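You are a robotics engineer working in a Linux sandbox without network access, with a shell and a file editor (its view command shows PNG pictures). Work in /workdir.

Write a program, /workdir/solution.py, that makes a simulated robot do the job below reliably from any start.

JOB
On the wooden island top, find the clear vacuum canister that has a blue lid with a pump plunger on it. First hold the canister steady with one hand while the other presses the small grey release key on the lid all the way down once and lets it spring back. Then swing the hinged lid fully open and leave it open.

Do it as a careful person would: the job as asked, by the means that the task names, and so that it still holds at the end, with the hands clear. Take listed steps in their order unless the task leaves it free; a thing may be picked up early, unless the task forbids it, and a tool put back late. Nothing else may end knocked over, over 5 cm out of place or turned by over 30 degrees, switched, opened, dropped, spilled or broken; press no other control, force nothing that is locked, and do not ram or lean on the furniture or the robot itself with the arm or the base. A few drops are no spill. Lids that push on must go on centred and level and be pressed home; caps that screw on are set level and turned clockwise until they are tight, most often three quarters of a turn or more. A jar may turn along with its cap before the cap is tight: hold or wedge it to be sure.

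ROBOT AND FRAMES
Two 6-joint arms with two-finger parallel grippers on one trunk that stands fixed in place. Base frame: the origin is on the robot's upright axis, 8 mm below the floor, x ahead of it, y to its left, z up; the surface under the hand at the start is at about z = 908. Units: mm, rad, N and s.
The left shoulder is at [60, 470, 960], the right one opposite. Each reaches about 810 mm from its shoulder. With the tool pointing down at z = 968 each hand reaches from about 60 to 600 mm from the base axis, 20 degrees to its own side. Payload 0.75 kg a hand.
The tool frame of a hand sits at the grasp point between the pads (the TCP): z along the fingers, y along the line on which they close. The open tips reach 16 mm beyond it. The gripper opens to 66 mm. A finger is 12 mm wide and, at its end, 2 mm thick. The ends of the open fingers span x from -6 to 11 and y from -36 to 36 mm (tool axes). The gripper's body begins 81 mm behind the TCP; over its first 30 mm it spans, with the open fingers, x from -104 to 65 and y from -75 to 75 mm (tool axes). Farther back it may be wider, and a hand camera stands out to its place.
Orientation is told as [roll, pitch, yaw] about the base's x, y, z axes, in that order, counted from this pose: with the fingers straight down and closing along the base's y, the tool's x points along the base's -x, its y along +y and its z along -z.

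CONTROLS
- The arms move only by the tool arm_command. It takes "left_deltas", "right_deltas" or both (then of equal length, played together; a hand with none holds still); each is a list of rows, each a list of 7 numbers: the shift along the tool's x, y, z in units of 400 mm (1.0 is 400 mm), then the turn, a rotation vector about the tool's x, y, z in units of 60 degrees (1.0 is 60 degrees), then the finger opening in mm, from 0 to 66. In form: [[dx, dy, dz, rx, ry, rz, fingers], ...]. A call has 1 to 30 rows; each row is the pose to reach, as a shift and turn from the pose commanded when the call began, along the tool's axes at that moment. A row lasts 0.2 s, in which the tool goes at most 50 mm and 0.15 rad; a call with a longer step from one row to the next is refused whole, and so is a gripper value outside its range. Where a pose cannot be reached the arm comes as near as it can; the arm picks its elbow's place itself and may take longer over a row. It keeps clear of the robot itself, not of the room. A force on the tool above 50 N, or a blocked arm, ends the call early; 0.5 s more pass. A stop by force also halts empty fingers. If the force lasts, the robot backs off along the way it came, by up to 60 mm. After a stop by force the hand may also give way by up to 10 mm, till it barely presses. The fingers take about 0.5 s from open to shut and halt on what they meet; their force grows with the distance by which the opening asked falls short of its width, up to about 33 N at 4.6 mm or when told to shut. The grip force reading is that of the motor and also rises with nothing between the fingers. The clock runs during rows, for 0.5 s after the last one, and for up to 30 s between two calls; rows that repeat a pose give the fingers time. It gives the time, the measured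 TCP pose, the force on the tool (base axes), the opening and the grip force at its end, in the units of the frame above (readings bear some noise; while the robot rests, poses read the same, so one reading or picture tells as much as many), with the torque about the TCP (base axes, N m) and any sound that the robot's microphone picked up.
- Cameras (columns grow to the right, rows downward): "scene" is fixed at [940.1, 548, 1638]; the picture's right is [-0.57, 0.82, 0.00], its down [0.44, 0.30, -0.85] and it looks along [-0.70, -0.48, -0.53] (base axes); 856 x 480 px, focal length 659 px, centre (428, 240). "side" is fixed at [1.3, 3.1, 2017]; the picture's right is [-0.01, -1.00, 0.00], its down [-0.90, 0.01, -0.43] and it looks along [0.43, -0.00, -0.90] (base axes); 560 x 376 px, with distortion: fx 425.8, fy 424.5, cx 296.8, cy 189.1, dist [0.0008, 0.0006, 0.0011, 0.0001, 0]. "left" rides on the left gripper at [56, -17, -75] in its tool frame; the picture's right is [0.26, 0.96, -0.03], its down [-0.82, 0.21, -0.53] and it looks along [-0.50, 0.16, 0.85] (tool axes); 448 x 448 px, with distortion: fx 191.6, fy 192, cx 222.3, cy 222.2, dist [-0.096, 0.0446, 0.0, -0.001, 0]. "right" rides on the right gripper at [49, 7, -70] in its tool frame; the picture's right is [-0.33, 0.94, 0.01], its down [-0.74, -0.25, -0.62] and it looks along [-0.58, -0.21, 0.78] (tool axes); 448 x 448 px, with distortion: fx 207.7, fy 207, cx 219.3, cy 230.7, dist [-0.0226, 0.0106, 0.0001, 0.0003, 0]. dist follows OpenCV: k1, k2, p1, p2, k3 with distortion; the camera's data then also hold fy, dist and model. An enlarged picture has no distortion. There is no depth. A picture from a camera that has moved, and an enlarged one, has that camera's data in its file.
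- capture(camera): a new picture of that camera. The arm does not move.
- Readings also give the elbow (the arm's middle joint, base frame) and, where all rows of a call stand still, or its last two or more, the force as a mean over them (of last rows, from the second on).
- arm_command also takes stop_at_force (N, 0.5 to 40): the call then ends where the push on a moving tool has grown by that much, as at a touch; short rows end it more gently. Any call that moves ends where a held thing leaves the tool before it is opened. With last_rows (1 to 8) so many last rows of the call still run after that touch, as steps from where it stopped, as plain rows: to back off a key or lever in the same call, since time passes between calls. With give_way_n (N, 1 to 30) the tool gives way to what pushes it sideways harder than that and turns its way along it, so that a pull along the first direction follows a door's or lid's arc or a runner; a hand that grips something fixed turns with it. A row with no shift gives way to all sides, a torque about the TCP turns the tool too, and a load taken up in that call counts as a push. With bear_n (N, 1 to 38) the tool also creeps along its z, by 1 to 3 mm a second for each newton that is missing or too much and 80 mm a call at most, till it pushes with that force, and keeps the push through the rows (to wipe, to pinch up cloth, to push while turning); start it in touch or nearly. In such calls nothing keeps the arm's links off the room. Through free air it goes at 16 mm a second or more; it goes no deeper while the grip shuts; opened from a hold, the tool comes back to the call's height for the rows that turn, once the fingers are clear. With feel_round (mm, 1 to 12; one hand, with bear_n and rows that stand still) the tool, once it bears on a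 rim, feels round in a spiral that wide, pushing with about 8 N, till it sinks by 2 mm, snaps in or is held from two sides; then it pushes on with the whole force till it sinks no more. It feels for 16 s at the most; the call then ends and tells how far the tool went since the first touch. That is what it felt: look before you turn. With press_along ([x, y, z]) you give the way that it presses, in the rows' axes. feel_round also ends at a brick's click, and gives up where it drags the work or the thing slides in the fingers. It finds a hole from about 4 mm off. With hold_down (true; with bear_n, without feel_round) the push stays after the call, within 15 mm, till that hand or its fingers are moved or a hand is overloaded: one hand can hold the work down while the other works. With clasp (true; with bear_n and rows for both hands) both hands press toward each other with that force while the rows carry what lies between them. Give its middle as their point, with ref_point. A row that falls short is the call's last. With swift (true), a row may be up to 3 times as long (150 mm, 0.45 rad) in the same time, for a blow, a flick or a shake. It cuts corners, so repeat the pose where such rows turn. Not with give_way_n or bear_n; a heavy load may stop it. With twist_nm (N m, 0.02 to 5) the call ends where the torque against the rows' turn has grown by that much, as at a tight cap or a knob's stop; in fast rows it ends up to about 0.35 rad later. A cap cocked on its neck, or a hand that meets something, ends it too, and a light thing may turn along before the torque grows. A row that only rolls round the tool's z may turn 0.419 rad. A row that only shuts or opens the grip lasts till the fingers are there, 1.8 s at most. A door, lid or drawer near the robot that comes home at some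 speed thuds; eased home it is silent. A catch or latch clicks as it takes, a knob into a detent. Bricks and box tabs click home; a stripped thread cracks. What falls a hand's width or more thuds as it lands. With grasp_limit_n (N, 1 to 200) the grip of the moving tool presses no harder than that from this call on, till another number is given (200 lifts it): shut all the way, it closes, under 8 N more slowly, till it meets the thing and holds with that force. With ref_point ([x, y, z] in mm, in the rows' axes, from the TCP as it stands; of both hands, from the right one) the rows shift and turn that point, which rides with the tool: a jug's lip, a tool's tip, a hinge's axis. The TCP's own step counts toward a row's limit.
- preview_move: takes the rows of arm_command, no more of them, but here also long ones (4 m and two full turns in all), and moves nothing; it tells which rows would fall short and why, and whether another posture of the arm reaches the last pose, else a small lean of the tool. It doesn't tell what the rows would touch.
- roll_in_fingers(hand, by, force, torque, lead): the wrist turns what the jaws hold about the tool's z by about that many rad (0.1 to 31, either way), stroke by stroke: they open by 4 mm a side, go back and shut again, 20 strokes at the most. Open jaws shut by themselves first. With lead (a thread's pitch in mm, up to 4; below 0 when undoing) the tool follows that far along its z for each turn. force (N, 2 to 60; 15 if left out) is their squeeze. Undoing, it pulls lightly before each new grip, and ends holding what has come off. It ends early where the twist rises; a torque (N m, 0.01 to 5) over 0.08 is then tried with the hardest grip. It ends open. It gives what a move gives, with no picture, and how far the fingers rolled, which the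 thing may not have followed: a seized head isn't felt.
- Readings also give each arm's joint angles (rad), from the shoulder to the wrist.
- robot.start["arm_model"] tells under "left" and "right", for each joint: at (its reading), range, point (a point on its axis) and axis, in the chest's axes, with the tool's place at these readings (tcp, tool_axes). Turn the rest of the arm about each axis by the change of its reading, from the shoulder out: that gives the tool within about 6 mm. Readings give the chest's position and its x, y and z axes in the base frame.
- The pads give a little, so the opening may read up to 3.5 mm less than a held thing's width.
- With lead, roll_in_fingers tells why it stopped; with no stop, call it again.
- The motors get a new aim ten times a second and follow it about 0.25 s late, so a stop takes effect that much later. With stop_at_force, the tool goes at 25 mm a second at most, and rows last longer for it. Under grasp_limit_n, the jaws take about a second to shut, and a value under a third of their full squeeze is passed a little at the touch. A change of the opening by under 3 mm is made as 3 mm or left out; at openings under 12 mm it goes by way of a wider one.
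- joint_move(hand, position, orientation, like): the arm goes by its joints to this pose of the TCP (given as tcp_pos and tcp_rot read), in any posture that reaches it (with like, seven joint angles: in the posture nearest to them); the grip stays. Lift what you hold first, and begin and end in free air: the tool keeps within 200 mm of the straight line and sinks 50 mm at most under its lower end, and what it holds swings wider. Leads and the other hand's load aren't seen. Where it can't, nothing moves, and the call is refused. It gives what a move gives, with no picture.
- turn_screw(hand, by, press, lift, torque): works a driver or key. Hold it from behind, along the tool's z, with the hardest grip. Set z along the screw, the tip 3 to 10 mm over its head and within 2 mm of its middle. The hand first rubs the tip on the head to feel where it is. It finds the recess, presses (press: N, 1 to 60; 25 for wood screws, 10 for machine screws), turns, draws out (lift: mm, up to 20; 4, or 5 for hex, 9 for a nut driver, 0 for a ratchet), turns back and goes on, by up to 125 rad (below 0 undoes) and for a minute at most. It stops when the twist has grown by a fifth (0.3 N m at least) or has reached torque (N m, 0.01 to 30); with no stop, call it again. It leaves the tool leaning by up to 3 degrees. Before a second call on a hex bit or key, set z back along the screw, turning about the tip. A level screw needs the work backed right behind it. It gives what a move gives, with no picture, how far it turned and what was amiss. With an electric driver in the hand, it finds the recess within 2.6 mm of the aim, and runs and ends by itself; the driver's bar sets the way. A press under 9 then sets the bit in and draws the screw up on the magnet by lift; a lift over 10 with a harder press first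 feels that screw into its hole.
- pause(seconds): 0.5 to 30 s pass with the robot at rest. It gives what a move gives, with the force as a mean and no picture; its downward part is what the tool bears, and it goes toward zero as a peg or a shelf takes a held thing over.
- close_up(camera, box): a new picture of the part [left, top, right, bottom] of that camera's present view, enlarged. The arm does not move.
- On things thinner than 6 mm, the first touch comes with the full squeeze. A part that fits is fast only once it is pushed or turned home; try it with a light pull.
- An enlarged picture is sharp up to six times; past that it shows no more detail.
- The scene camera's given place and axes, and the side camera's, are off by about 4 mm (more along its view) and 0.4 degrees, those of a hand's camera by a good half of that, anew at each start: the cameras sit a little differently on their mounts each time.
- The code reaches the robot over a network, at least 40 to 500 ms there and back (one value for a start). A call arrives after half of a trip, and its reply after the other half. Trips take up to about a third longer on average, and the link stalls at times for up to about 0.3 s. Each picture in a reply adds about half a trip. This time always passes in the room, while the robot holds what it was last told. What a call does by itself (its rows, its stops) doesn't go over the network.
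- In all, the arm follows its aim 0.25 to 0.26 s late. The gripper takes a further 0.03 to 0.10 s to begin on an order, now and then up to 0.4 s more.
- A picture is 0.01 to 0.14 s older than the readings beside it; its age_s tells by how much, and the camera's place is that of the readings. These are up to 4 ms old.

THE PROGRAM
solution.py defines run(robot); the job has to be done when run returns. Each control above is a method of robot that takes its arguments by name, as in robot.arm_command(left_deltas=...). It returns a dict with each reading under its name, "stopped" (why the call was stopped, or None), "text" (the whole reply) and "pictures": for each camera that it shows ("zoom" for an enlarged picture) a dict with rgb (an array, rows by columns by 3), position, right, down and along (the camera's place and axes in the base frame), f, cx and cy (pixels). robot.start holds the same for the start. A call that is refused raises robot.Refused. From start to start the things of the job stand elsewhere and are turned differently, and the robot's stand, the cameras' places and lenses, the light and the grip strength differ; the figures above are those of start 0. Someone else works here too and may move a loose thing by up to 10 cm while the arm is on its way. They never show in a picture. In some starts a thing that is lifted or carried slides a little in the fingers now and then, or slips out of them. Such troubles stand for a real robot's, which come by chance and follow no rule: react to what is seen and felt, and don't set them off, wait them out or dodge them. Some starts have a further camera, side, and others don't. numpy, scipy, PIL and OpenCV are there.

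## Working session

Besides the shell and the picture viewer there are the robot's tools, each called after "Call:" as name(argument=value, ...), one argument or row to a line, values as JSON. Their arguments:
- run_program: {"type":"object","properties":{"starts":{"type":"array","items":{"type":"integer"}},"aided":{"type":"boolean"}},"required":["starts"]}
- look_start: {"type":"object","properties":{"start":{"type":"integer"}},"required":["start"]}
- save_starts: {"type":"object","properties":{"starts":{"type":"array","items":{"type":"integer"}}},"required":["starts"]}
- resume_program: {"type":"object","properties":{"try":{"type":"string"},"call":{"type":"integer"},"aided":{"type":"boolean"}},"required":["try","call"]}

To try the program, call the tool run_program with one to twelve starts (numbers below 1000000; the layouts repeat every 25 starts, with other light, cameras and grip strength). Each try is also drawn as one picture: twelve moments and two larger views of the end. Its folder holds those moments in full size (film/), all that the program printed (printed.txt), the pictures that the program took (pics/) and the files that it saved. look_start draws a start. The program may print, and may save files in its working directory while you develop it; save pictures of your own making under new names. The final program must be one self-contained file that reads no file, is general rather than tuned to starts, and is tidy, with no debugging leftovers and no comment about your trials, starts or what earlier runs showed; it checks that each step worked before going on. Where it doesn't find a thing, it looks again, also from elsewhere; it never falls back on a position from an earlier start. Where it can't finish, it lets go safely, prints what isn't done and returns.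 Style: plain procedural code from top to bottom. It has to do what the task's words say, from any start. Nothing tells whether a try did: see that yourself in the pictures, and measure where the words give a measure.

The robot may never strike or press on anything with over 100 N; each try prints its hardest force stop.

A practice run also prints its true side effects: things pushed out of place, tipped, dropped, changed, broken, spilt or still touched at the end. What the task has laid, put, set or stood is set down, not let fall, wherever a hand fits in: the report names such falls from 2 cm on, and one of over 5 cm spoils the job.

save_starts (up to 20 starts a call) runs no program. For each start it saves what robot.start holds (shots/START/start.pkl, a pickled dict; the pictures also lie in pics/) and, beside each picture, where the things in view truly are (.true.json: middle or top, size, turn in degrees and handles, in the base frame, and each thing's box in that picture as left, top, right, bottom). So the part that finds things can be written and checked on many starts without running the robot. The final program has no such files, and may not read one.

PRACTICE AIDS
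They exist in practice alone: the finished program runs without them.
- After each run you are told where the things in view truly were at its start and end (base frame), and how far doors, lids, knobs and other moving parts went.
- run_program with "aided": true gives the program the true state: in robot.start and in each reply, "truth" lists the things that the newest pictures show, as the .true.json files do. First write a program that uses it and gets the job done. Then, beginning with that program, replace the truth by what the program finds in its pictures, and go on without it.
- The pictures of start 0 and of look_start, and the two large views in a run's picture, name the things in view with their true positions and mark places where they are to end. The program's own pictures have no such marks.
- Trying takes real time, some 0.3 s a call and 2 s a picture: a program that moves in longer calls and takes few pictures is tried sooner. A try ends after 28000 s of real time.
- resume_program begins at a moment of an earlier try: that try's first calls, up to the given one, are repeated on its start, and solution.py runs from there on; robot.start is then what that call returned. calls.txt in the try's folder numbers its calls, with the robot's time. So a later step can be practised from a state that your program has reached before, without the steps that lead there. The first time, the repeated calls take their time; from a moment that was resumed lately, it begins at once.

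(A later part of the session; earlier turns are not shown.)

View /workdir/pics/m_side0.png

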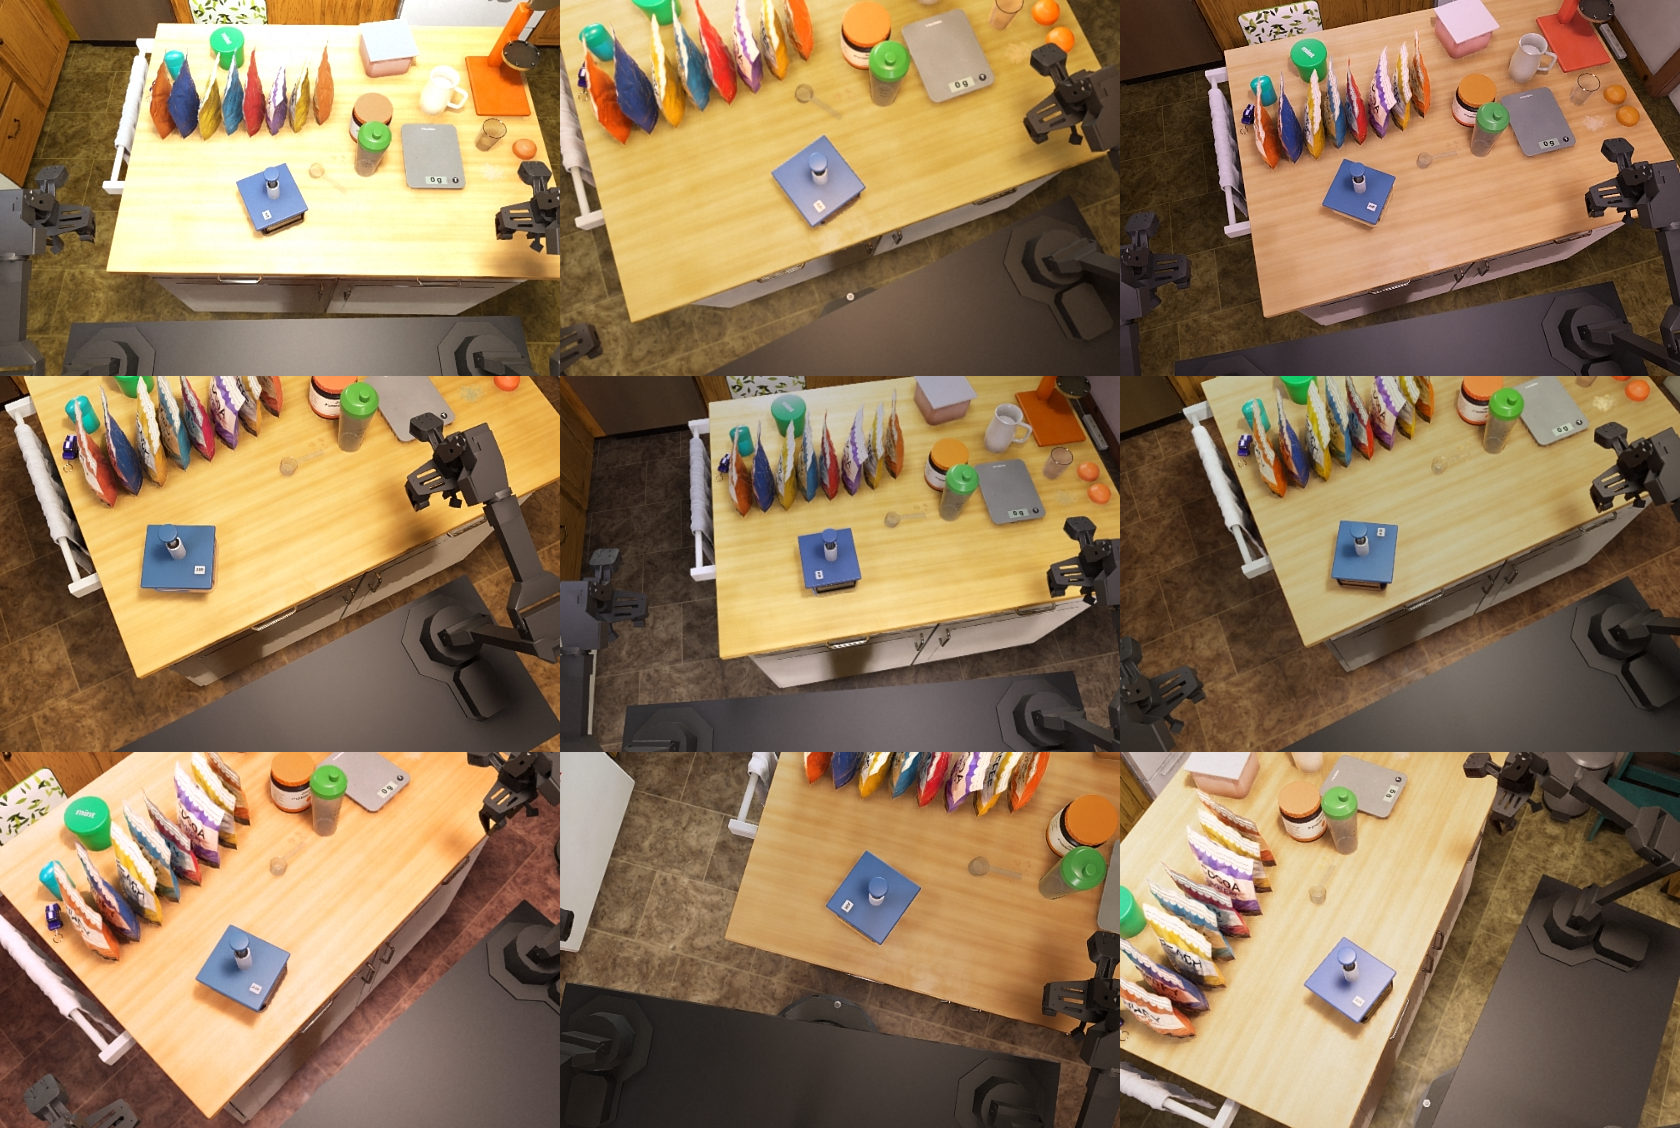

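View /workdir/pics/m_scene0.png

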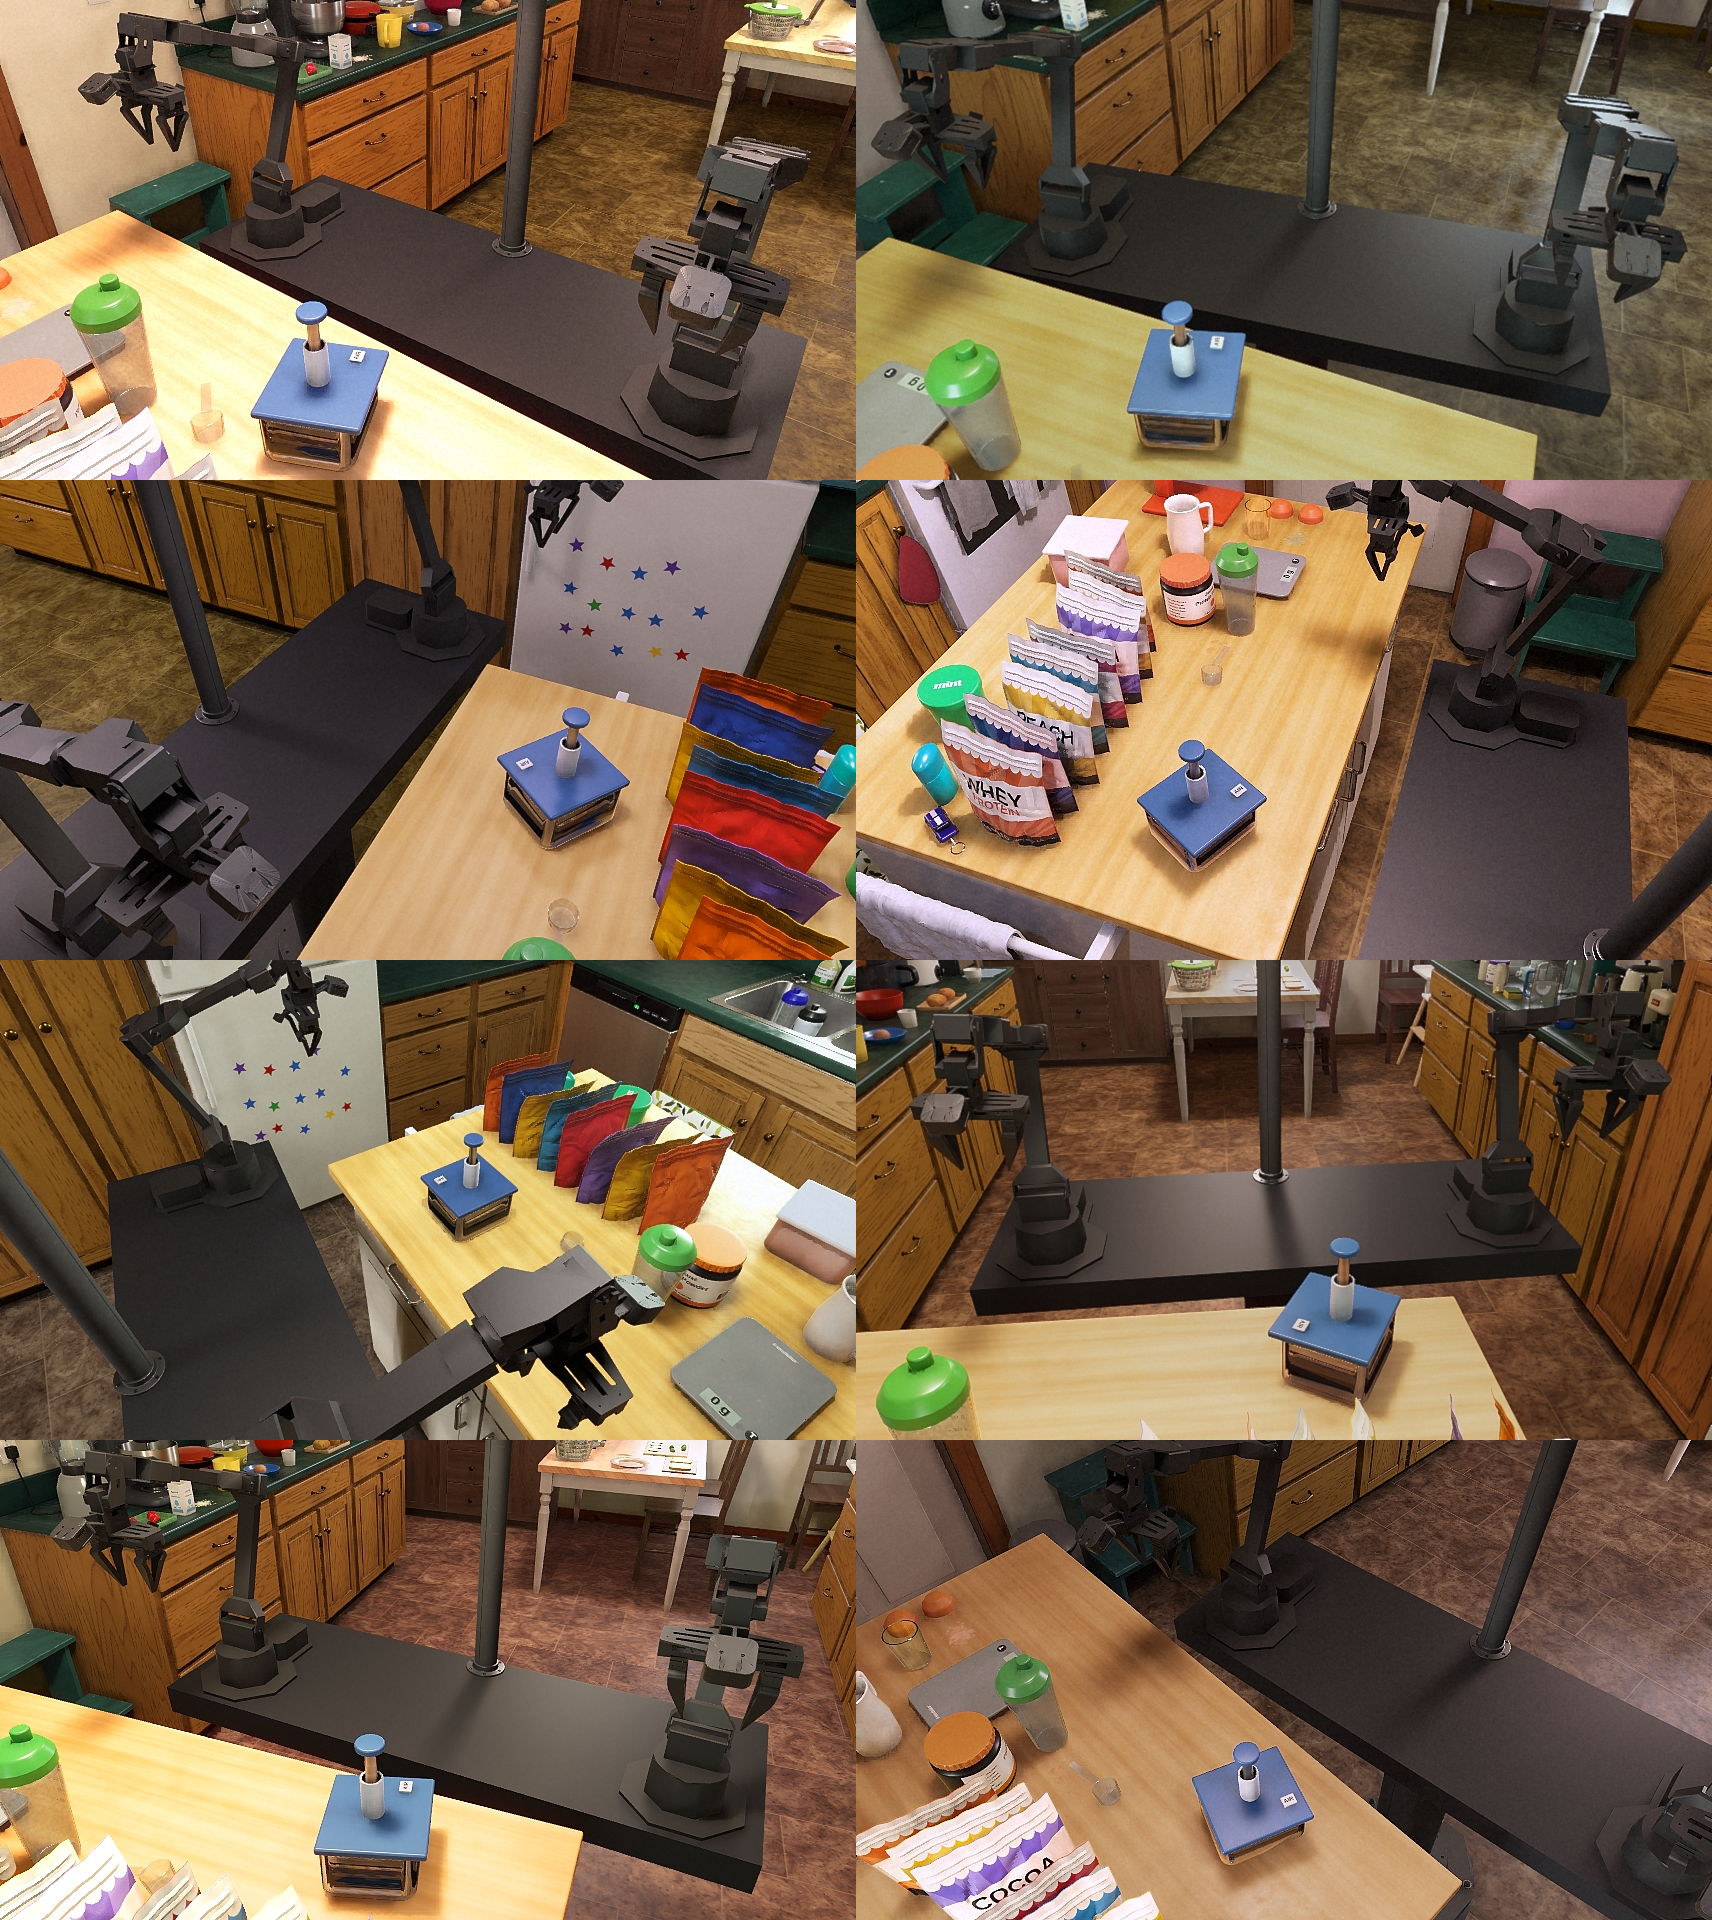

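View /workdir/pics/m_side1.png

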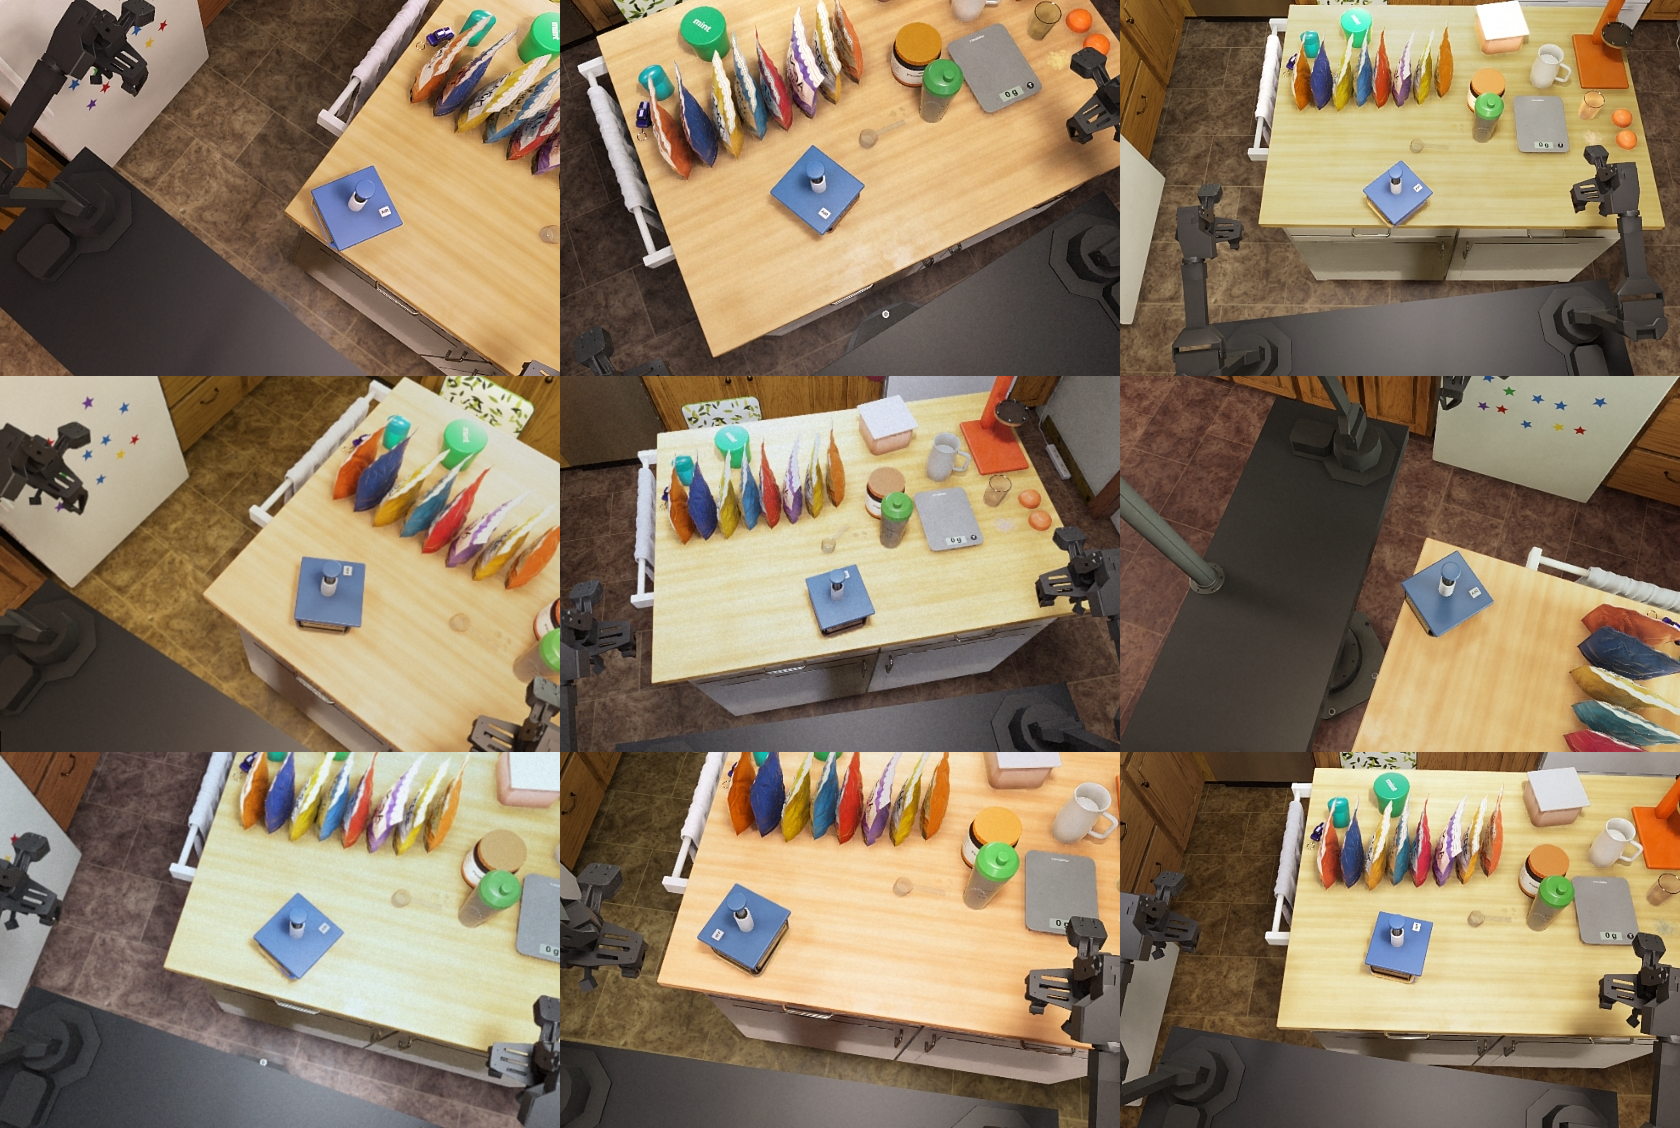

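View /workdir/pics/m_side2.png

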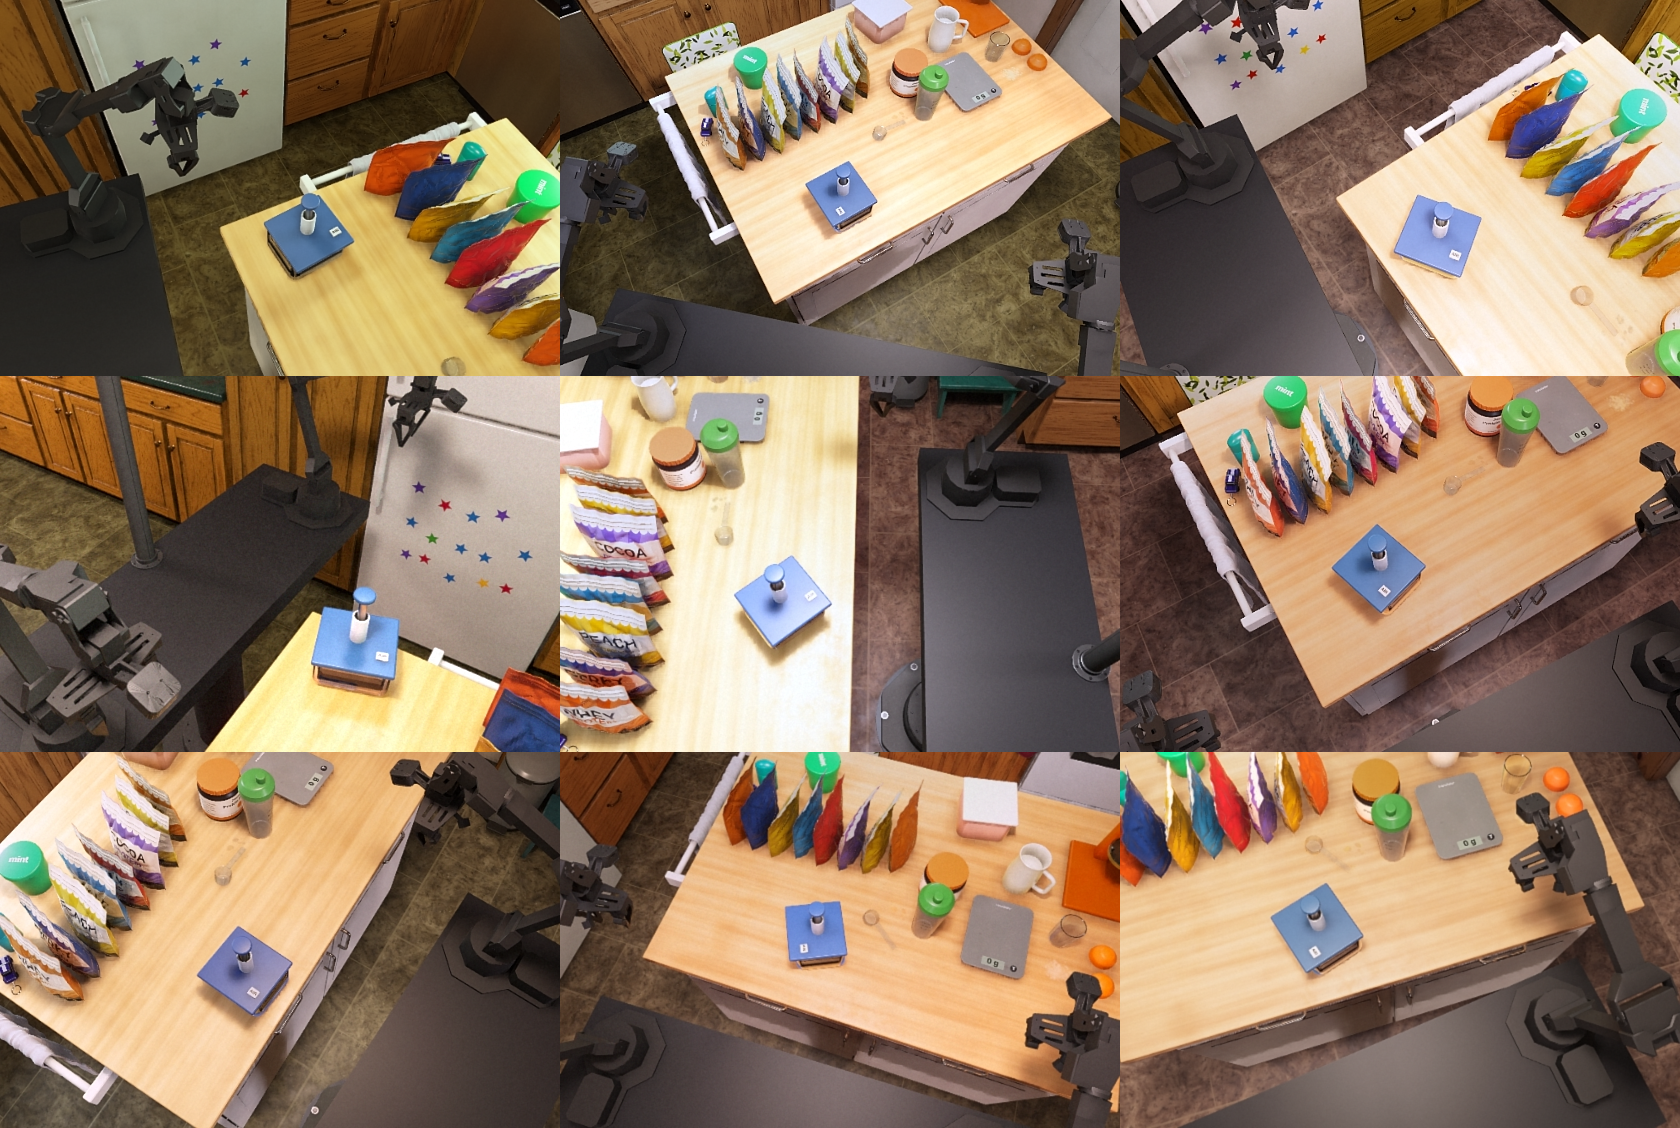

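```bash
cd /workdir; cat > solution.py <<'E'
import numpy as np, pickle
def proj(p,P):
    d=np.array(P)-p['position']
    return np.array([p['cx']+p['f']*d@p['right']/(d@p['along']),p['cy']+p['f']*d@p['down']/(d@p['along'])])
def run(robot):
    s=robot.start
    print(s['truth'])
    T={t['name']:t for t in s['truth']} if isinstance(s['truth'],list) else None
    c=np.array(T['vacuum canister']['centre'])+[0,0,50]
    out={}
    for cam in ('scene','side'):
        p=s['pictures'][cam]
        u,v=proj(p,c); r=p['f']*130/np.linalg.norm(c-p['position'])
        H,W=p['rgb'].shape[:2]
        z=robot.close_up(camera=cam,box=[int(max(0,u-r)),int(max(0,v-r)),int(min(W,u+r)),int(min(H,v+r))])
        print(z['text'], {k:(v if k!='rgb' else v.shape) for k,v in z['pictures']['zoom'].items()})
        out[cam]=z['pictures']['zoom']
    for h in ('left','right'):
        p=s['pictures']['scene']; c=np.array(s[h+'_tcp_pos'])+[0,0,70]
        u,v=proj(p,c); r=p['f']*150/np.linalg.norm(c-p['position'])
        H,W=p['rgb'].shape[:2]
        if 0<u<W and 0<v<H:
            z=robot.close_up(camera='scene',box=[int(max(0,u-r)),int(max(0,v-r)),int(min(W,u+r)),int(min(H,v+r))])
            out[h]=z['pictures']['zoom']
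    out['truth']=T
    pickle.dump(out,open('zooms.pkl','wb'))
    r=robot.preview_move(left_deltas=[[-0.4,-1,0.3,0,0,0,66]])
    print(r)
    r=robot.arm_command(left_deltas=[[0,0,0,0,0,0,0]]*3,right_deltas=[[0,0,0,0,0,0,0]]*3)
    print(r['text'],r.keys(),r['pictures'].keys())
E
```

```text
(no output)
```

Call:
run_program(
  starts=[2,3,5,21],
  aided=true,
)

```text
start 2: the program ran to its end; ended at 3 s after 6 calls; force stops 0; side effects: vacuum box lid was not taken as far as it goes; picture: runs/003_start2/film.png
truly, at the start (base frame, mm): vacuum canister middle [516.0, 55.0, 938.0], turned -121.0 degrees; vacuum release key middle [456.0, 33.0, 993.0], slid to -0.0 (shut 0.0, open 3.0); vacuum canister lid middle [511.0, 58.0, 986.0], turned to -0.0 degrees (shut 0.0, open 100.0); green shaker lid middle [621.0, -321.0, 1090.0], turned -85.0 degrees; green shaker bottle middle [621.0, -321.0, 981.0], turned -85.0 degrees; kitchen scale tare button middle [598.0, -579.0, 917.0], slid to -0.0 (shut 0.0, open 2.0)
truly, at the end (base frame, mm): vacuum canister middle [516.0, 55.0, 938.0], turned -121.0 degrees; vacuum release key middle [456.0, 33.0, 993.0], slid to -0.0 (shut 0.0, open 3.0); vacuum canister lid middle [511.0, 58.0, 986.0], turned to -0.0 degrees (shut 0.0, open 100.0); green shaker lid middle [621.0, -321.0, 1090.0], turned -85.0 degrees; green shaker bottle middle [621.0, -321.0, 981.0], turned -85.0 degrees; kitchen scale tare button middle [598.0, -579.0, 917.0], slid to -0.0 (shut 0.0, open 2.0)
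truly, parts that move: vacuum release key slides from 0 (shut) to 3 (open) mm: -0 at the start, -0 to -0 on the way, -0 at the end; vacuum canister lid turns from 0 (shut) to 100 (open) degrees: -0 at the start, -0 to -0 on the way, -0 at the end; kitchen scale tare button slides from 0 (shut) to 2 (open) mm: -0 at the start, -0 to -0 on the way, -0 at the end
cuum canister', 'centre': [516.0, 55.0, 938.0], 'size': [150.0, 130.0, 80.0], 'yaw': -121.0, 'tilt': 0, 'foot_top_z': [898.0, 978.0]}, {'name': 'vacuum release key', 'centre': [456.0, 33.0, 993.0], 'handles': [[456.0, 33.0, 996.0]], 'moves': 'slides', 'axis': [0.0, 0.0, -1.0], 'now': -0.0, 'shut_open': [0.0, 3.0]}, {'name': 'vacuum canister lid', 'centre': [511.0, 58.0, 986.0], 'handles': [[452.0, 94.0, 984.0]], 'moves': 'turns', 'axis': [0.52, 0.85, 0.0], 'pivot': [573.0, 20.0, 984.0], 'now': -0.0, 'shut_open': [0.0, 100.0]}, {'name': 'green shaker lid', 'centre': [621.0, -321.0, 1090.0], 'size': [88.0, 88.0, 52.0], 'yaw': -85.0, 'tilt': 0, 'foot_top_z': [1064.0, 1116.0]}, {'name': 'green shaker bottle', 'centre': [621.0, -321.0, 981.0], 'size': [84.0, 80.0, 165.0], 'yaw': -85.0, 'tilt': 0, 'foot_top_z': [898.0, 1063.0]}, {'name': 'kitchen scale tare button', 'centre': [598.0, -579.0, 917.0], 'handles': [[598.0, -579.0, 919.0]], 'moves': 'slides', 'axis': [0.0, 0.0, -1.0], 'now': -0.0, 'shut_open': [0.0, 2.0]}], 'pictures': {}}
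clock: 2.7
left_tcp_pos: [300.5, 469.9, 1157.8]
left_tcp_rot: [-0.002, 0.005, 0.003]
left_ft_force: [-1.5, -1.5, -1.5]
left_mean force: [-1.11, -0.71, -0.57]
left_wrist_torque: [0.11, 0.11, 0.06]
left_opening: 0.0
left_gripper_force: 24.5
left_joint angles: [-0.002, -0.337, 0.0, 1.587, 0.003, 1.897, 0.002]
left_elbow: [17.0, 470.0, 1263.0]
right_tcp_pos: [300.1, -470.2, 1157.1]
right_tcp_rot: [-0.003, 0.009, 0.004]
right_ft_force: [-1.0, 1.5, -3.9]
right_mean force: [-1.38, 0.67, -2.11]
right_wrist_torque: [-0.09, -0.44, -0.08]
right_opening: 0.0
right_gripper_force: 24.5
right_joint angles: [0.002, -0.337, 0.0, 1.588, -0.003, 1.899, -0.002]
right_elbow: [16.9, -470.1, 1262.9]
left joints allow a turn about the tool's z of: [2.967, -2.967]
right joints allow a turn about the tool's z of: [2.967, -2.967]
chest position: [0.1, -0.1, 960.0]
chest axes: [[1.0, 0.0, 0.0], [0.0, 1.0, 0.0], [0.0, 0.0, 1.0]] dict_keys(['stopped', 'text', 'clock', 'left_tcp_pos', 'left_tcp_rot', 'left_ft_force', 'left_mean force', 'left_wrist_torque', 'left_opening', 'left_gripper_force', 'left_joint angles', 'left_elbow', 'right_tcp_pos', 'right_tcp_rot', 'right_ft_force', 'right_mean force', 'right_wrist_torque', 'right_opening', 'right_gripper_force', 'right_joint angles', 'right_elbow', "left joints allow a turn about the tool's z of", "right joints allow a turn about the tool's z of", 'chest position', 'chest axes', 'truth', 'pictures']) dict_keys([])

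start 3: the program ran to its end; ended at 4 s after 5 calls; force stops 0; side effects: vacuum box lid was not taken as far as it goes; picture: runs/003_start3/film.png
truly, at the start (base frame, mm): vacuum canister middle [481.0, 16.0, 944.0], turned -117.0 degrees; vacuum release key middle [422.0, -10.0, 999.0], slid to -0.0 (shut 0.0, open 3.0); vacuum canister lid middle [475.0, 19.0, 992.0], turned to -0.0 degrees (shut 0.0, open 100.0); green shaker lid middle [603.0, -493.0, 1095.0], turned -90.0 degrees; green shaker bottle middle [603.0, -493.0, 986.0], turned -90.0 degrees; powder scoop middle [603.0, -355.0, 912.0], turned -85.0 degrees; kitchen scale tare button middle [555.0, -748.0, 923.0], slid to -0.0 (shut 0.0, open 2.0)
truly, at the end (base frame, mm): vacuum canister middle [481.0, 16.0, 944.0], turned -117.0 degrees; vacuum release key middle [422.0, -10.0, 999.0], slid to -0.0 (shut 0.0, open 3.0); vacuum canister lid middle [475.0, 19.0, 992.0], turned to -0.0 degrees (shut 0.0, open 100.0); green shaker lid middle [603.0, -493.0, 1095.0], turned -90.0 degrees; green shaker bottle middle [603.0, -493.0, 986.0], turned -90.0 degrees; powder scoop middle [603.0, -355.0, 912.0], turned -85.0 degrees; kitchen scale tare button middle [555.0, -748.0, 923.0], slid to -0.0 (shut 0.0, open 2.0)
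truly, parts that move: vacuum release key slides from 0 (shut) to 3 (open) mm: -0 at the start, -0 to -0 on the way, -0 at the end; vacuum canister lid turns from 0 (shut) to 100 (open) degrees: -0 at the start, -0 to -0 on the way, -0 at the end; kitchen scale tare button slides from 0 (shut) to 2 (open) mm: -0 at the start, -0 to -0 on the way, -0 at the end
cuum release key', 'centre': [422.0, -10.0, 999.0], 'handles': [[422.0, -10.0, 1001.0]], 'moves': 'slides', 'axis': [0.0, 0.0, -1.0], 'now': -0.0, 'shut_open': [0.0, 3.0]}, {'name': 'vacuum canister lid', 'centre': [475.0, 19.0, 992.0], 'handles': [[414.0, 50.0, 990.0]], 'moves': 'turns', 'axis': [0.46, 0.89, 0.0], 'pivot': [540.0, -15.0, 990.0], 'now': -0.0, 'shut_open': [0.0, 100.0]}, {'name': 'green shaker lid', 'centre': [603.0, -493.0, 1095.0], 'size': [88.0, 88.0, 52.0], 'yaw': -90.0, 'tilt': 0, 'foot_top_z': [1069.0, 1121.0]}, {'name': 'green shaker bottle', 'centre': [603.0, -493.0, 986.0], 'size': [84.0, 80.0, 165.0], 'yaw': -90.0, 'tilt': 0, 'foot_top_z': [904.0, 1069.0]}, {'name': 'powder scoop', 'centre': [603.0, -355.0, 912.0], 'size': [129.0, 44.0, 30.0], 'yaw': -85.0, 'tilt': 16, 'foot_top_z': [880.0, 943.0]}, {'name': 'kitchen scale tare button', 'centre': [555.0, -748.0, 923.0], 'handles': [[555.0, -748.0, 924.0]], 'moves': 'slides', 'axis': [0.0, 0.0, -1.0], 'now': -0.0, 'shut_open': [0.0, 2.0]}], 'pictures': {}}
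clock: 3.8
left_tcp_pos: [300.2, 469.1, 1157.3]
left_tcp_rot: [0.002, 0.008, -0.002]
left_ft_force: [-4.2, 0.5, -5.0]
left_mean force: [-3.41, 1.16, -4.94]
left_wrist_torque: [-0.11, -0.32, -0.07]
left_opening: 0.0
left_gripper_force: 24.9
left_joint angles: [0.005, -0.337, 0.0, 1.588, -0.002, 1.899, 0.002]
left_elbow: [17.0, 469.9, 1263.0]
right_tcp_pos: [300.5, -470.5, 1157.7]
right_tcp_rot: [-0.002, 0.007, 0.002]
right_ft_force: [0.4, 1.0, -1.9]
right_mean force: [-0.96, 0.01, -1.82]
right_wrist_torque: [-0.06, -0.31, -0.08]
right_opening: 0.0
right_gripper_force: 26.0
right_joint angles: [0.0, -0.337, 0.0, 1.587, -0.003, 1.899, -0.003]
right_elbow: [16.8, -470.1, 1263.0]
left joints allow a turn about the tool's z of: [2.967, -2.967]
right joints allow a turn about the tool's z of: [2.967, -2.967]
chest position: [0.1, -0.1, 960.1]
chest axes: [[1.0, 0.0, 0.0], [0.0, 1.0, 0.0], [0.0, 0.0, 1.0]] dict_keys(['stopped', 'text', 'clock', 'left_tcp_pos', 'left_tcp_rot', 'left_ft_force', 'left_mean force', 'left_wrist_torque', 'left_opening', 'left_gripper_force', 'left_joint angles', 'left_elbow', 'right_tcp_pos', 'right_tcp_rot', 'right_ft_force', 'right_mean force', 'right_wrist_torque', 'right_opening', 'right_gripper_force', 'right_joint angles', 'right_elbow', "left joints allow a turn about the tool's z of", "right joints allow a turn about the tool's z of", 'chest position', 'chest axes', 'truth', 'pictures']) dict_keys([])

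start 5: the program ran to its end; ended at 2 s after 6 calls; force stops 0; side effects: vacuum box lid was not taken as far as it goes; picture: runs/003_start5/film.png
truly, at the start (base frame, mm): vacuum canister middle [501.0, 32.0, 933.0], turned -32.0 degrees; vacuum release key middle [523.0, -28.0, 988.0], slid to -0.0 (shut 0.0, open 3.0); vacuum canister lid middle [498.0, 27.0, 981.0], turned to -0.0 degrees (shut 0.0, open 100.0); green shaker lid middle [673.0, -454.0, 1085.0], turned -91.0 degrees; green shaker bottle middle [673.0, -454.0, 976.0], turned -91.0 degrees
truly, at the end (base frame, mm): vacuum canister middle [501.0, 32.0, 933.0], turned -32.0 degrees; vacuum release key middle [523.0, -28.0, 988.0], slid to -0.0 (shut 0.0, open 3.0); vacuum canister lid middle [498.0, 27.0, 981.0], turned to -0.0 degrees (shut 0.0, open 100.0); green shaker lid middle [673.0, -454.0, 1085.0], turned -91.0 degrees; green shaker bottle middle [673.0, -454.0, 976.0], turned -91.0 degrees
truly, parts that move: vacuum release key slides from 0 (shut) to 3 (open) mm: -0 at the start, -0 to -0 on the way, -0 at the end; vacuum canister lid turns from 0 (shut) to 100 (open) degrees: -0 at the start, -0 to -0 on the way, -0 at the end
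is stretched; short by 37.0 mm and 0.0 rad; no clear posture reaches the last pose from here; it does with the tool turned by [-0.524, 0.0, 0.0] rad about the base axes)', 'truth': [{'name': 'vacuum canister', 'centre': [501.0, 32.0, 933.0], 'size': [150.0, 130.0, 80.0], 'yaw': -32.0, 'tilt': 0, 'foot_top_z': [893.0, 973.0]}, {'name': 'vacuum release key', 'centre': [523.0, -28.0, 988.0], 'handles': [[523.0, -28.0, 991.0]], 'moves': 'slides', 'axis': [0.0, 0.0, -1.0], 'now': -0.0, 'shut_open': [0.0, 3.0]}, {'name': 'vacuum canister lid', 'centre': [498.0, 27.0, 981.0], 'handles': [[462.0, -32.0, 979.0]], 'moves': 'turns', 'axis': [-0.85, 0.52, 0.0], 'pivot': [536.0, 89.0, 979.0], 'now': -0.0, 'shut_open': [0.0, 100.0]}, {'name': 'green shaker lid', 'centre': [673.0, -454.0, 1085.0], 'size': [88.0, 88.0, 52.0], 'yaw': -91.0, 'tilt': 0, 'foot_top_z': [1059.0, 1111.0]}, {'name': 'green shaker bottle', 'centre': [673.0, -454.0, 976.0], 'size': [84.0, 80.0, 165.0], 'yaw': -91.0, 'tilt': 0, 'foot_top_z': [893.0, 1058.0]}], 'pictures': {}}
clock: 2.3
left_tcp_pos: [300.0, 470.5, 1157.1]
left_tcp_rot: [0.0, 0.009, -0.002]
left_ft_force: [-2.8, -0.8, -5.3]
left_mean force: [-4.02, -0.53, -5.28]
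left_wrist_torque: [0.02, -0.28, 0.03]
left_opening: 0.0
left_gripper_force: 24.2
left_joint angles: [-0.002, -0.337, 0.0, 1.588, 0.0, 1.901, -0.005]
left_elbow: [17.1, 470.0, 1263.1]
right_tcp_pos: [300.4, -469.8, 1157.3]
right_tcp_rot: [0.003, 0.009, 0.002]
right_ft_force: [-1.6, -1.1, -2.3]
right_mean force: [-1.13, -0.69, -2.24]
right_wrist_torque: [0.09, -0.36, 0.02]
right_opening: 0.0
right_gripper_force: 25.7
right_joint angles: [-0.002, -0.335, 0.0, 1.587, 0.003, 1.901, -0.002]
right_elbow: [17.0, -469.9, 1263.0]
left joints allow a turn about the tool's z of: [2.967, -2.967]
right joints allow a turn about the tool's z of: [2.967, -2.967]
chest position: [0.1, 0.1, 959.8]
chest axes: [[1.0, 0.0, 0.0], [0.0, 1.0, 0.0], [0.0, 0.0, 1.0]] dict_keys(['stopped', 'text', 'clock', 'left_tcp_pos', 'left_tcp_rot', 'left_ft_force', 'left_mean force', 'left_wrist_torque', 'left_opening', 'left_gripper_force', 'left_joint angles', 'left_elbow', 'right_tcp_pos', 'right_tcp_rot', 'right_ft_force', 'right_mean force', 'right_wrist_torque', 'right_opening', 'right_gripper_force', 'right_joint angles', 'right_elbow', "left joints allow a turn about the tool's z of", "right joints allow a turn about the tool's z of", 'chest position', 'chest axes', 'truth', 'pictures']) dict_keys([])

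start 21: the program ran to its end; ended at 4 s after 5 calls; force stops 0; side effects: vacuum box lid was not taken as far as it goes; picture: runs/003_start21/film.png
truly, at the start (base frame, mm): vacuum canister middle [451.0, -51.0, 947.0], turned 21.0 degrees; vacuum release key middle [512.0, -70.0, 1002.0], slid to -0.0 (shut 0.0, open 3.0); vacuum canister lid middle [453.0, -57.0, 995.0], turned to -0.0 degrees (shut 0.0, open 100.0); green shaker lid middle [659.0, -653.0, 1099.0], turned -87.0 degrees; powder scoop middle [650.0, -514.0, 915.0], turned -82.0 degrees; green shaker bottle middle [659.0, -653.0, 990.0], turned -87.0 degrees
truly, at the end (base frame, mm): vacuum canister middle [451.0, -51.0, 947.0], turned 21.0 degrees; vacuum release key middle [512.0, -70.0, 1002.0], slid to -0.0 (shut 0.0, open 3.0); vacuum canister lid middle [453.0, -57.0, 995.0], turned to -0.0 degrees (shut 0.0, open 100.0); powder scoop middle [650.0, -514.0, 915.0], turned -82.0 degrees
truly, parts that move: vacuum release key slides from 0 (shut) to 3 (open) mm: -0 at the start, -0 to -0 on the way, -0 at the end; vacuum canister lid turns from 0 (shut) to 100 (open) degrees: -0 at the start, -0 to -0 on the way, -0 at the end
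d about the base axes)', 'truth': [{'name': 'vacuum canister', 'centre': [451.0, -51.0, 947.0], 'size': [150.0, 130.0, 80.0], 'yaw': 21.0, 'tilt': 0, 'foot_top_z': [907.0, 987.0]}, {'name': 'vacuum release key', 'centre': [512.0, -70.0, 1002.0], 'handles': [[512.0, -70.0, 1005.0]], 'moves': 'slides', 'axis': [0.0, 0.0, -1.0], 'now': -0.0, 'shut_open': [0.0, 3.0]}, {'name': 'vacuum canister lid', 'centre': [453.0, -57.0, 995.0], 'handles': [[478.0, -121.0, 993.0]], 'moves': 'turns', 'axis': [-0.93, -0.36, 0.0], 'pivot': [427.0, 11.0, 993.0], 'now': -0.0, 'shut_open': [0.0, 100.0]}, {'name': 'green shaker lid', 'centre': [659.0, -653.0, 1099.0], 'size': [88.0, 88.0, 52.0], 'yaw': -87.0, 'tilt': 0, 'foot_top_z': [1073.0, 1125.0]}, {'name': 'powder scoop', 'centre': [650.0, -514.0, 915.0], 'size': [129.0, 44.0, 30.0], 'yaw': -82.0, 'tilt': 16, 'foot_top_z': [883.0, 947.0]}, {'name': 'green shaker bottle', 'centre': [659.0, -653.0, 990.0], 'size': [84.0, 80.0, 165.0], 'yaw': -87.0, 'tilt': 0, 'foot_top_z': [907.0, 1072.0]}], 'pictures': {}}
clock: 3.5
left_tcp_pos: [300.2, 469.9, 1157.1]
left_tcp_rot: [-0.002, 0.01, -0.004]
left_ft_force: [-1.5, 0.7, -1.4]
left_mean force: [-1.47, 0.68, -1.22]
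left_wrist_torque: [-0.08, 0.07, -0.06]
left_opening: 0.0
left_gripper_force: 22.4
left_joint angles: [0.0, -0.335, 0.0, 1.588, 0.002, 1.901, -0.003]
left_elbow: [17.1, 470.1, 1263.0]
right_tcp_pos: [300.3, -470.1, 1157.4]
right_tcp_rot: [0.002, 0.009, 0.002]
right_ft_force: [-1.1, 0.9, -1.0]
right_mean force: [-1.3, 0.47, -1.2]
right_wrist_torque: [-0.03, 0.08, -0.01]
right_opening: 0.0
right_gripper_force: 24.7
right_joint angles: [-0.002, -0.335, 0.0, 1.587, 0.002, 1.899, -0.003]
right_elbow: [16.9, -469.8, 1262.9]
left joints allow a turn about the tool's z of: [2.967, -2.967]
right joints allow a turn about the tool's z of: [2.967, -2.967]
chest position: [0.1, 0.0, 960.1]
chest axes: [[1.0, 0.0, 0.0], [0.0, 1.0, 0.0], [0.0, 0.0, 1.0]] dict_keys(['stopped', 'text', 'clock', 'left_tcp_pos', 'left_tcp_rot', 'left_ft_force', 'left_mean force', 'left_wrist_torque', 'left_opening', 'left_gripper_force', 'left_joint angles', 'left_elbow', 'right_tcp_pos', 'right_tcp_rot', 'right_ft_force', 'right_mean force', 'right_wrist_torque', 'right_opening', 'right_gripper_force', 'right_joint angles', 'right_elbow', "left joints allow a turn about the tool's z of", "right joints allow a turn about the tool's z of", 'chest position', 'chest axes', 'truth', 'pictures']) dict_keys([])
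```

```bash
cd /workdir; ls -R runs/003_start2; cat runs/003_start2/calls.txt; cut -c1-700 runs/003_start2/printed.txt | head -12; python3 - <<'E'
from PIL import Image
import pickle,glob
ims=[]
for s in (2,3,5,21):
    z=pickle.load(open(glob.glob(f'runs/003_start{s}/**/zooms.pkl',recursive=True)[0],'rb'))
    print(s,{k:v['rgb'].shape for k,v in z.items() if k!='truth'})
    ims.append(Image.fromarray(z['scene']['rgb']).resize((800,800)))
W=Image.new('RGB',(1600,1600))
for j,im in enumerate(ims): W.paste(im,(j%2*800,j//2*800))
W.save('pics/z1.png')
ims=[]
for s in (2,3,5,21):
    z=pickle.load(open(glob.glob(f'runs/003_start{s}/**/zooms.pkl',recursive=True)[0],'rb'))
    for h in ('left','right'):
        if h in z: 
            im=Image.fromarray(z[h]['rgb']); im.thumbnail((560,560)); ims.append(im.point(lambda v:255*(v/255)**.6))
W=Image.new('RGB',(1680,1120))
for j,im in enumerate(ims): W.paste(im,(j%3*560,j//3*560))
W.save('pics/z2.png')
E
```

```text
runs/003_start2:
calls.txt
film
film.png
pics
printed.txt
solution.py
zooms.pkl

runs/003_start2/film:
00_0s.png
01_0s.png
02_0s.png
03_0s.png
04_0s.png
05_0s.png
06_3s.png
07_3s.png
08_3s.png
09_3s.png
10_3s.png
11_3s.png

runs/003_start2/pics:
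000_left.json
000_left.png
000_right.json
000_right.png
000_scene.json
000_scene.png
000_side.json
000_side.png
001_zoom.json
001_zoom.png
002_zoom.json
002_zoom.png
003_zoom.json
003_zoom.png
004_zoom.json
004_zoom.png
1 0.1 s close_up
2 0.3 s close_up
3 0.5 s close_up
4 0.8 s close_up
5 1.1 s preview_move
6 2.7 s arm_command
[{'name': 'vacuum canister', 'centre': [516.0, 55.0, 938.0], 'size': [150.0, 130.0, 80.0], 'yaw': -121.0, 'tilt': 0, 'foot_top_z': [898.0, 978.0]}, {'name': 'vacuum release key', 'centre': [456.0, 33.0, 993.0], 'handles': [[456.0, 33.0, 996.0]], 'moves': 'slides', 'axis': [0.0, 0.0, -1.0], 'now': -0.0, 'shut_open': [0.0, 3.0]}, {'name': 'vacuum canister lid', 'centre': [511.0, 58.0, 986.0], 'handles': [[452.0, 94.0, 984.0]], 'moves': 'turns', 'axis': [0.52, 0.85, 0.0], 'pivot': [573.0, 20.0, 984.0], 'now': -0.0, 'shut_open': [0.0, 100.0]}, {'name': 'green shaker lid', 'centre': [621.0, -321.0, 1090.0], 'size': [88.0, 88.0, 52.0], 'yaw': -85.0, 'tilt': 0, 'foot_top_z': [1064.0, 1116.0]}, {'na
2.98 times; it has an f, cx and cy of its own {'position': array([ 682.2, -671.8, 1748.4]), 'right': array([0.866, 0.5  , 0.   ]), 'down': array([ 0.3411, -0.5907, -0.7312]), 'along': array([-0.3657,  0.6333, -0.6821]), 'f': 1965.9, 'cx': 15.1, 'cy': 110.3, 'age_s': 0.13, 'rgb': (480, 856, 3)}
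3.81 times; it has an f, cx and cy of its own {'position': array([  70.8,   58.4, 2034.2]), 'right': array([-0.1762, -0.9844,  0.    ]), 'down': array([-0.9061,  0.1622, -0.3908]), 'along': array([ 0.3847, -0.0688, -0.9205]), 'f': 1619.1, 'cx': 389.1, 'cy': 182.7, 'age_s': 0.122, 'rgb': (375, 560, 3)}
{'stopped': None, 'text': 'left hand would fall short: row 1 (row 1: the arm is stretched; short by 39.0 mm and 0.0 rad; no clear posture reaches the last pose from here; it does with the tool turned by [-0.524, 0.0, 0.0] rad about the base axes)', 'left hand would fall short': 'row 1 (row 1: the arm is stretched; short by 39.0 mm and 0.0 rad; no clear posture reaches the last pose from here; it does with the tool turned by [-0.524, 0.0, 0.0] rad about the base axes)', 'truth': [{'name': 'vacuum canister', 'centre': [516.0, 55.0, 938.0], 'size': [150.0, 130.0, 80.0], 'yaw': -121.0, 'tilt': 0, 'foot_top_z': [898.0, 978.0]}, {'name': 'vacuum release key', 'centre': [456.0, 33.0, 993.0], 'handl
clock: 2.7
left_tcp_pos: [300.5, 469.9, 1157.8]
left_tcp_rot: [-0.002, 0.005, 0.003]
left_ft_force: [-1.5, -1.5, -1.5]
left_mean force: [-1.11, -0.71, -0.57]
left_wrist_torque: [0.11, 0.11, 0.06]
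left_opening: 0.0
left_gripper_force: 24.5
2 {'scene': (480, 856, 3), 'side': (375, 560, 3), 'left': (480, 856, 3), 'right': (480, 856, 3)}
3 {'scene': (480, 856, 3), 'side': (375, 560, 3), 'right': (480, 856, 3)}
5 {'scene': (480, 856, 3), 'side': (375, 560, 3), 'left': (480, 856, 3), 'right': (480, 856, 3)}
21 {'scene': (480, 856, 3), 'side': (375, 560, 3), 'left': (480, 856, 3)}
```

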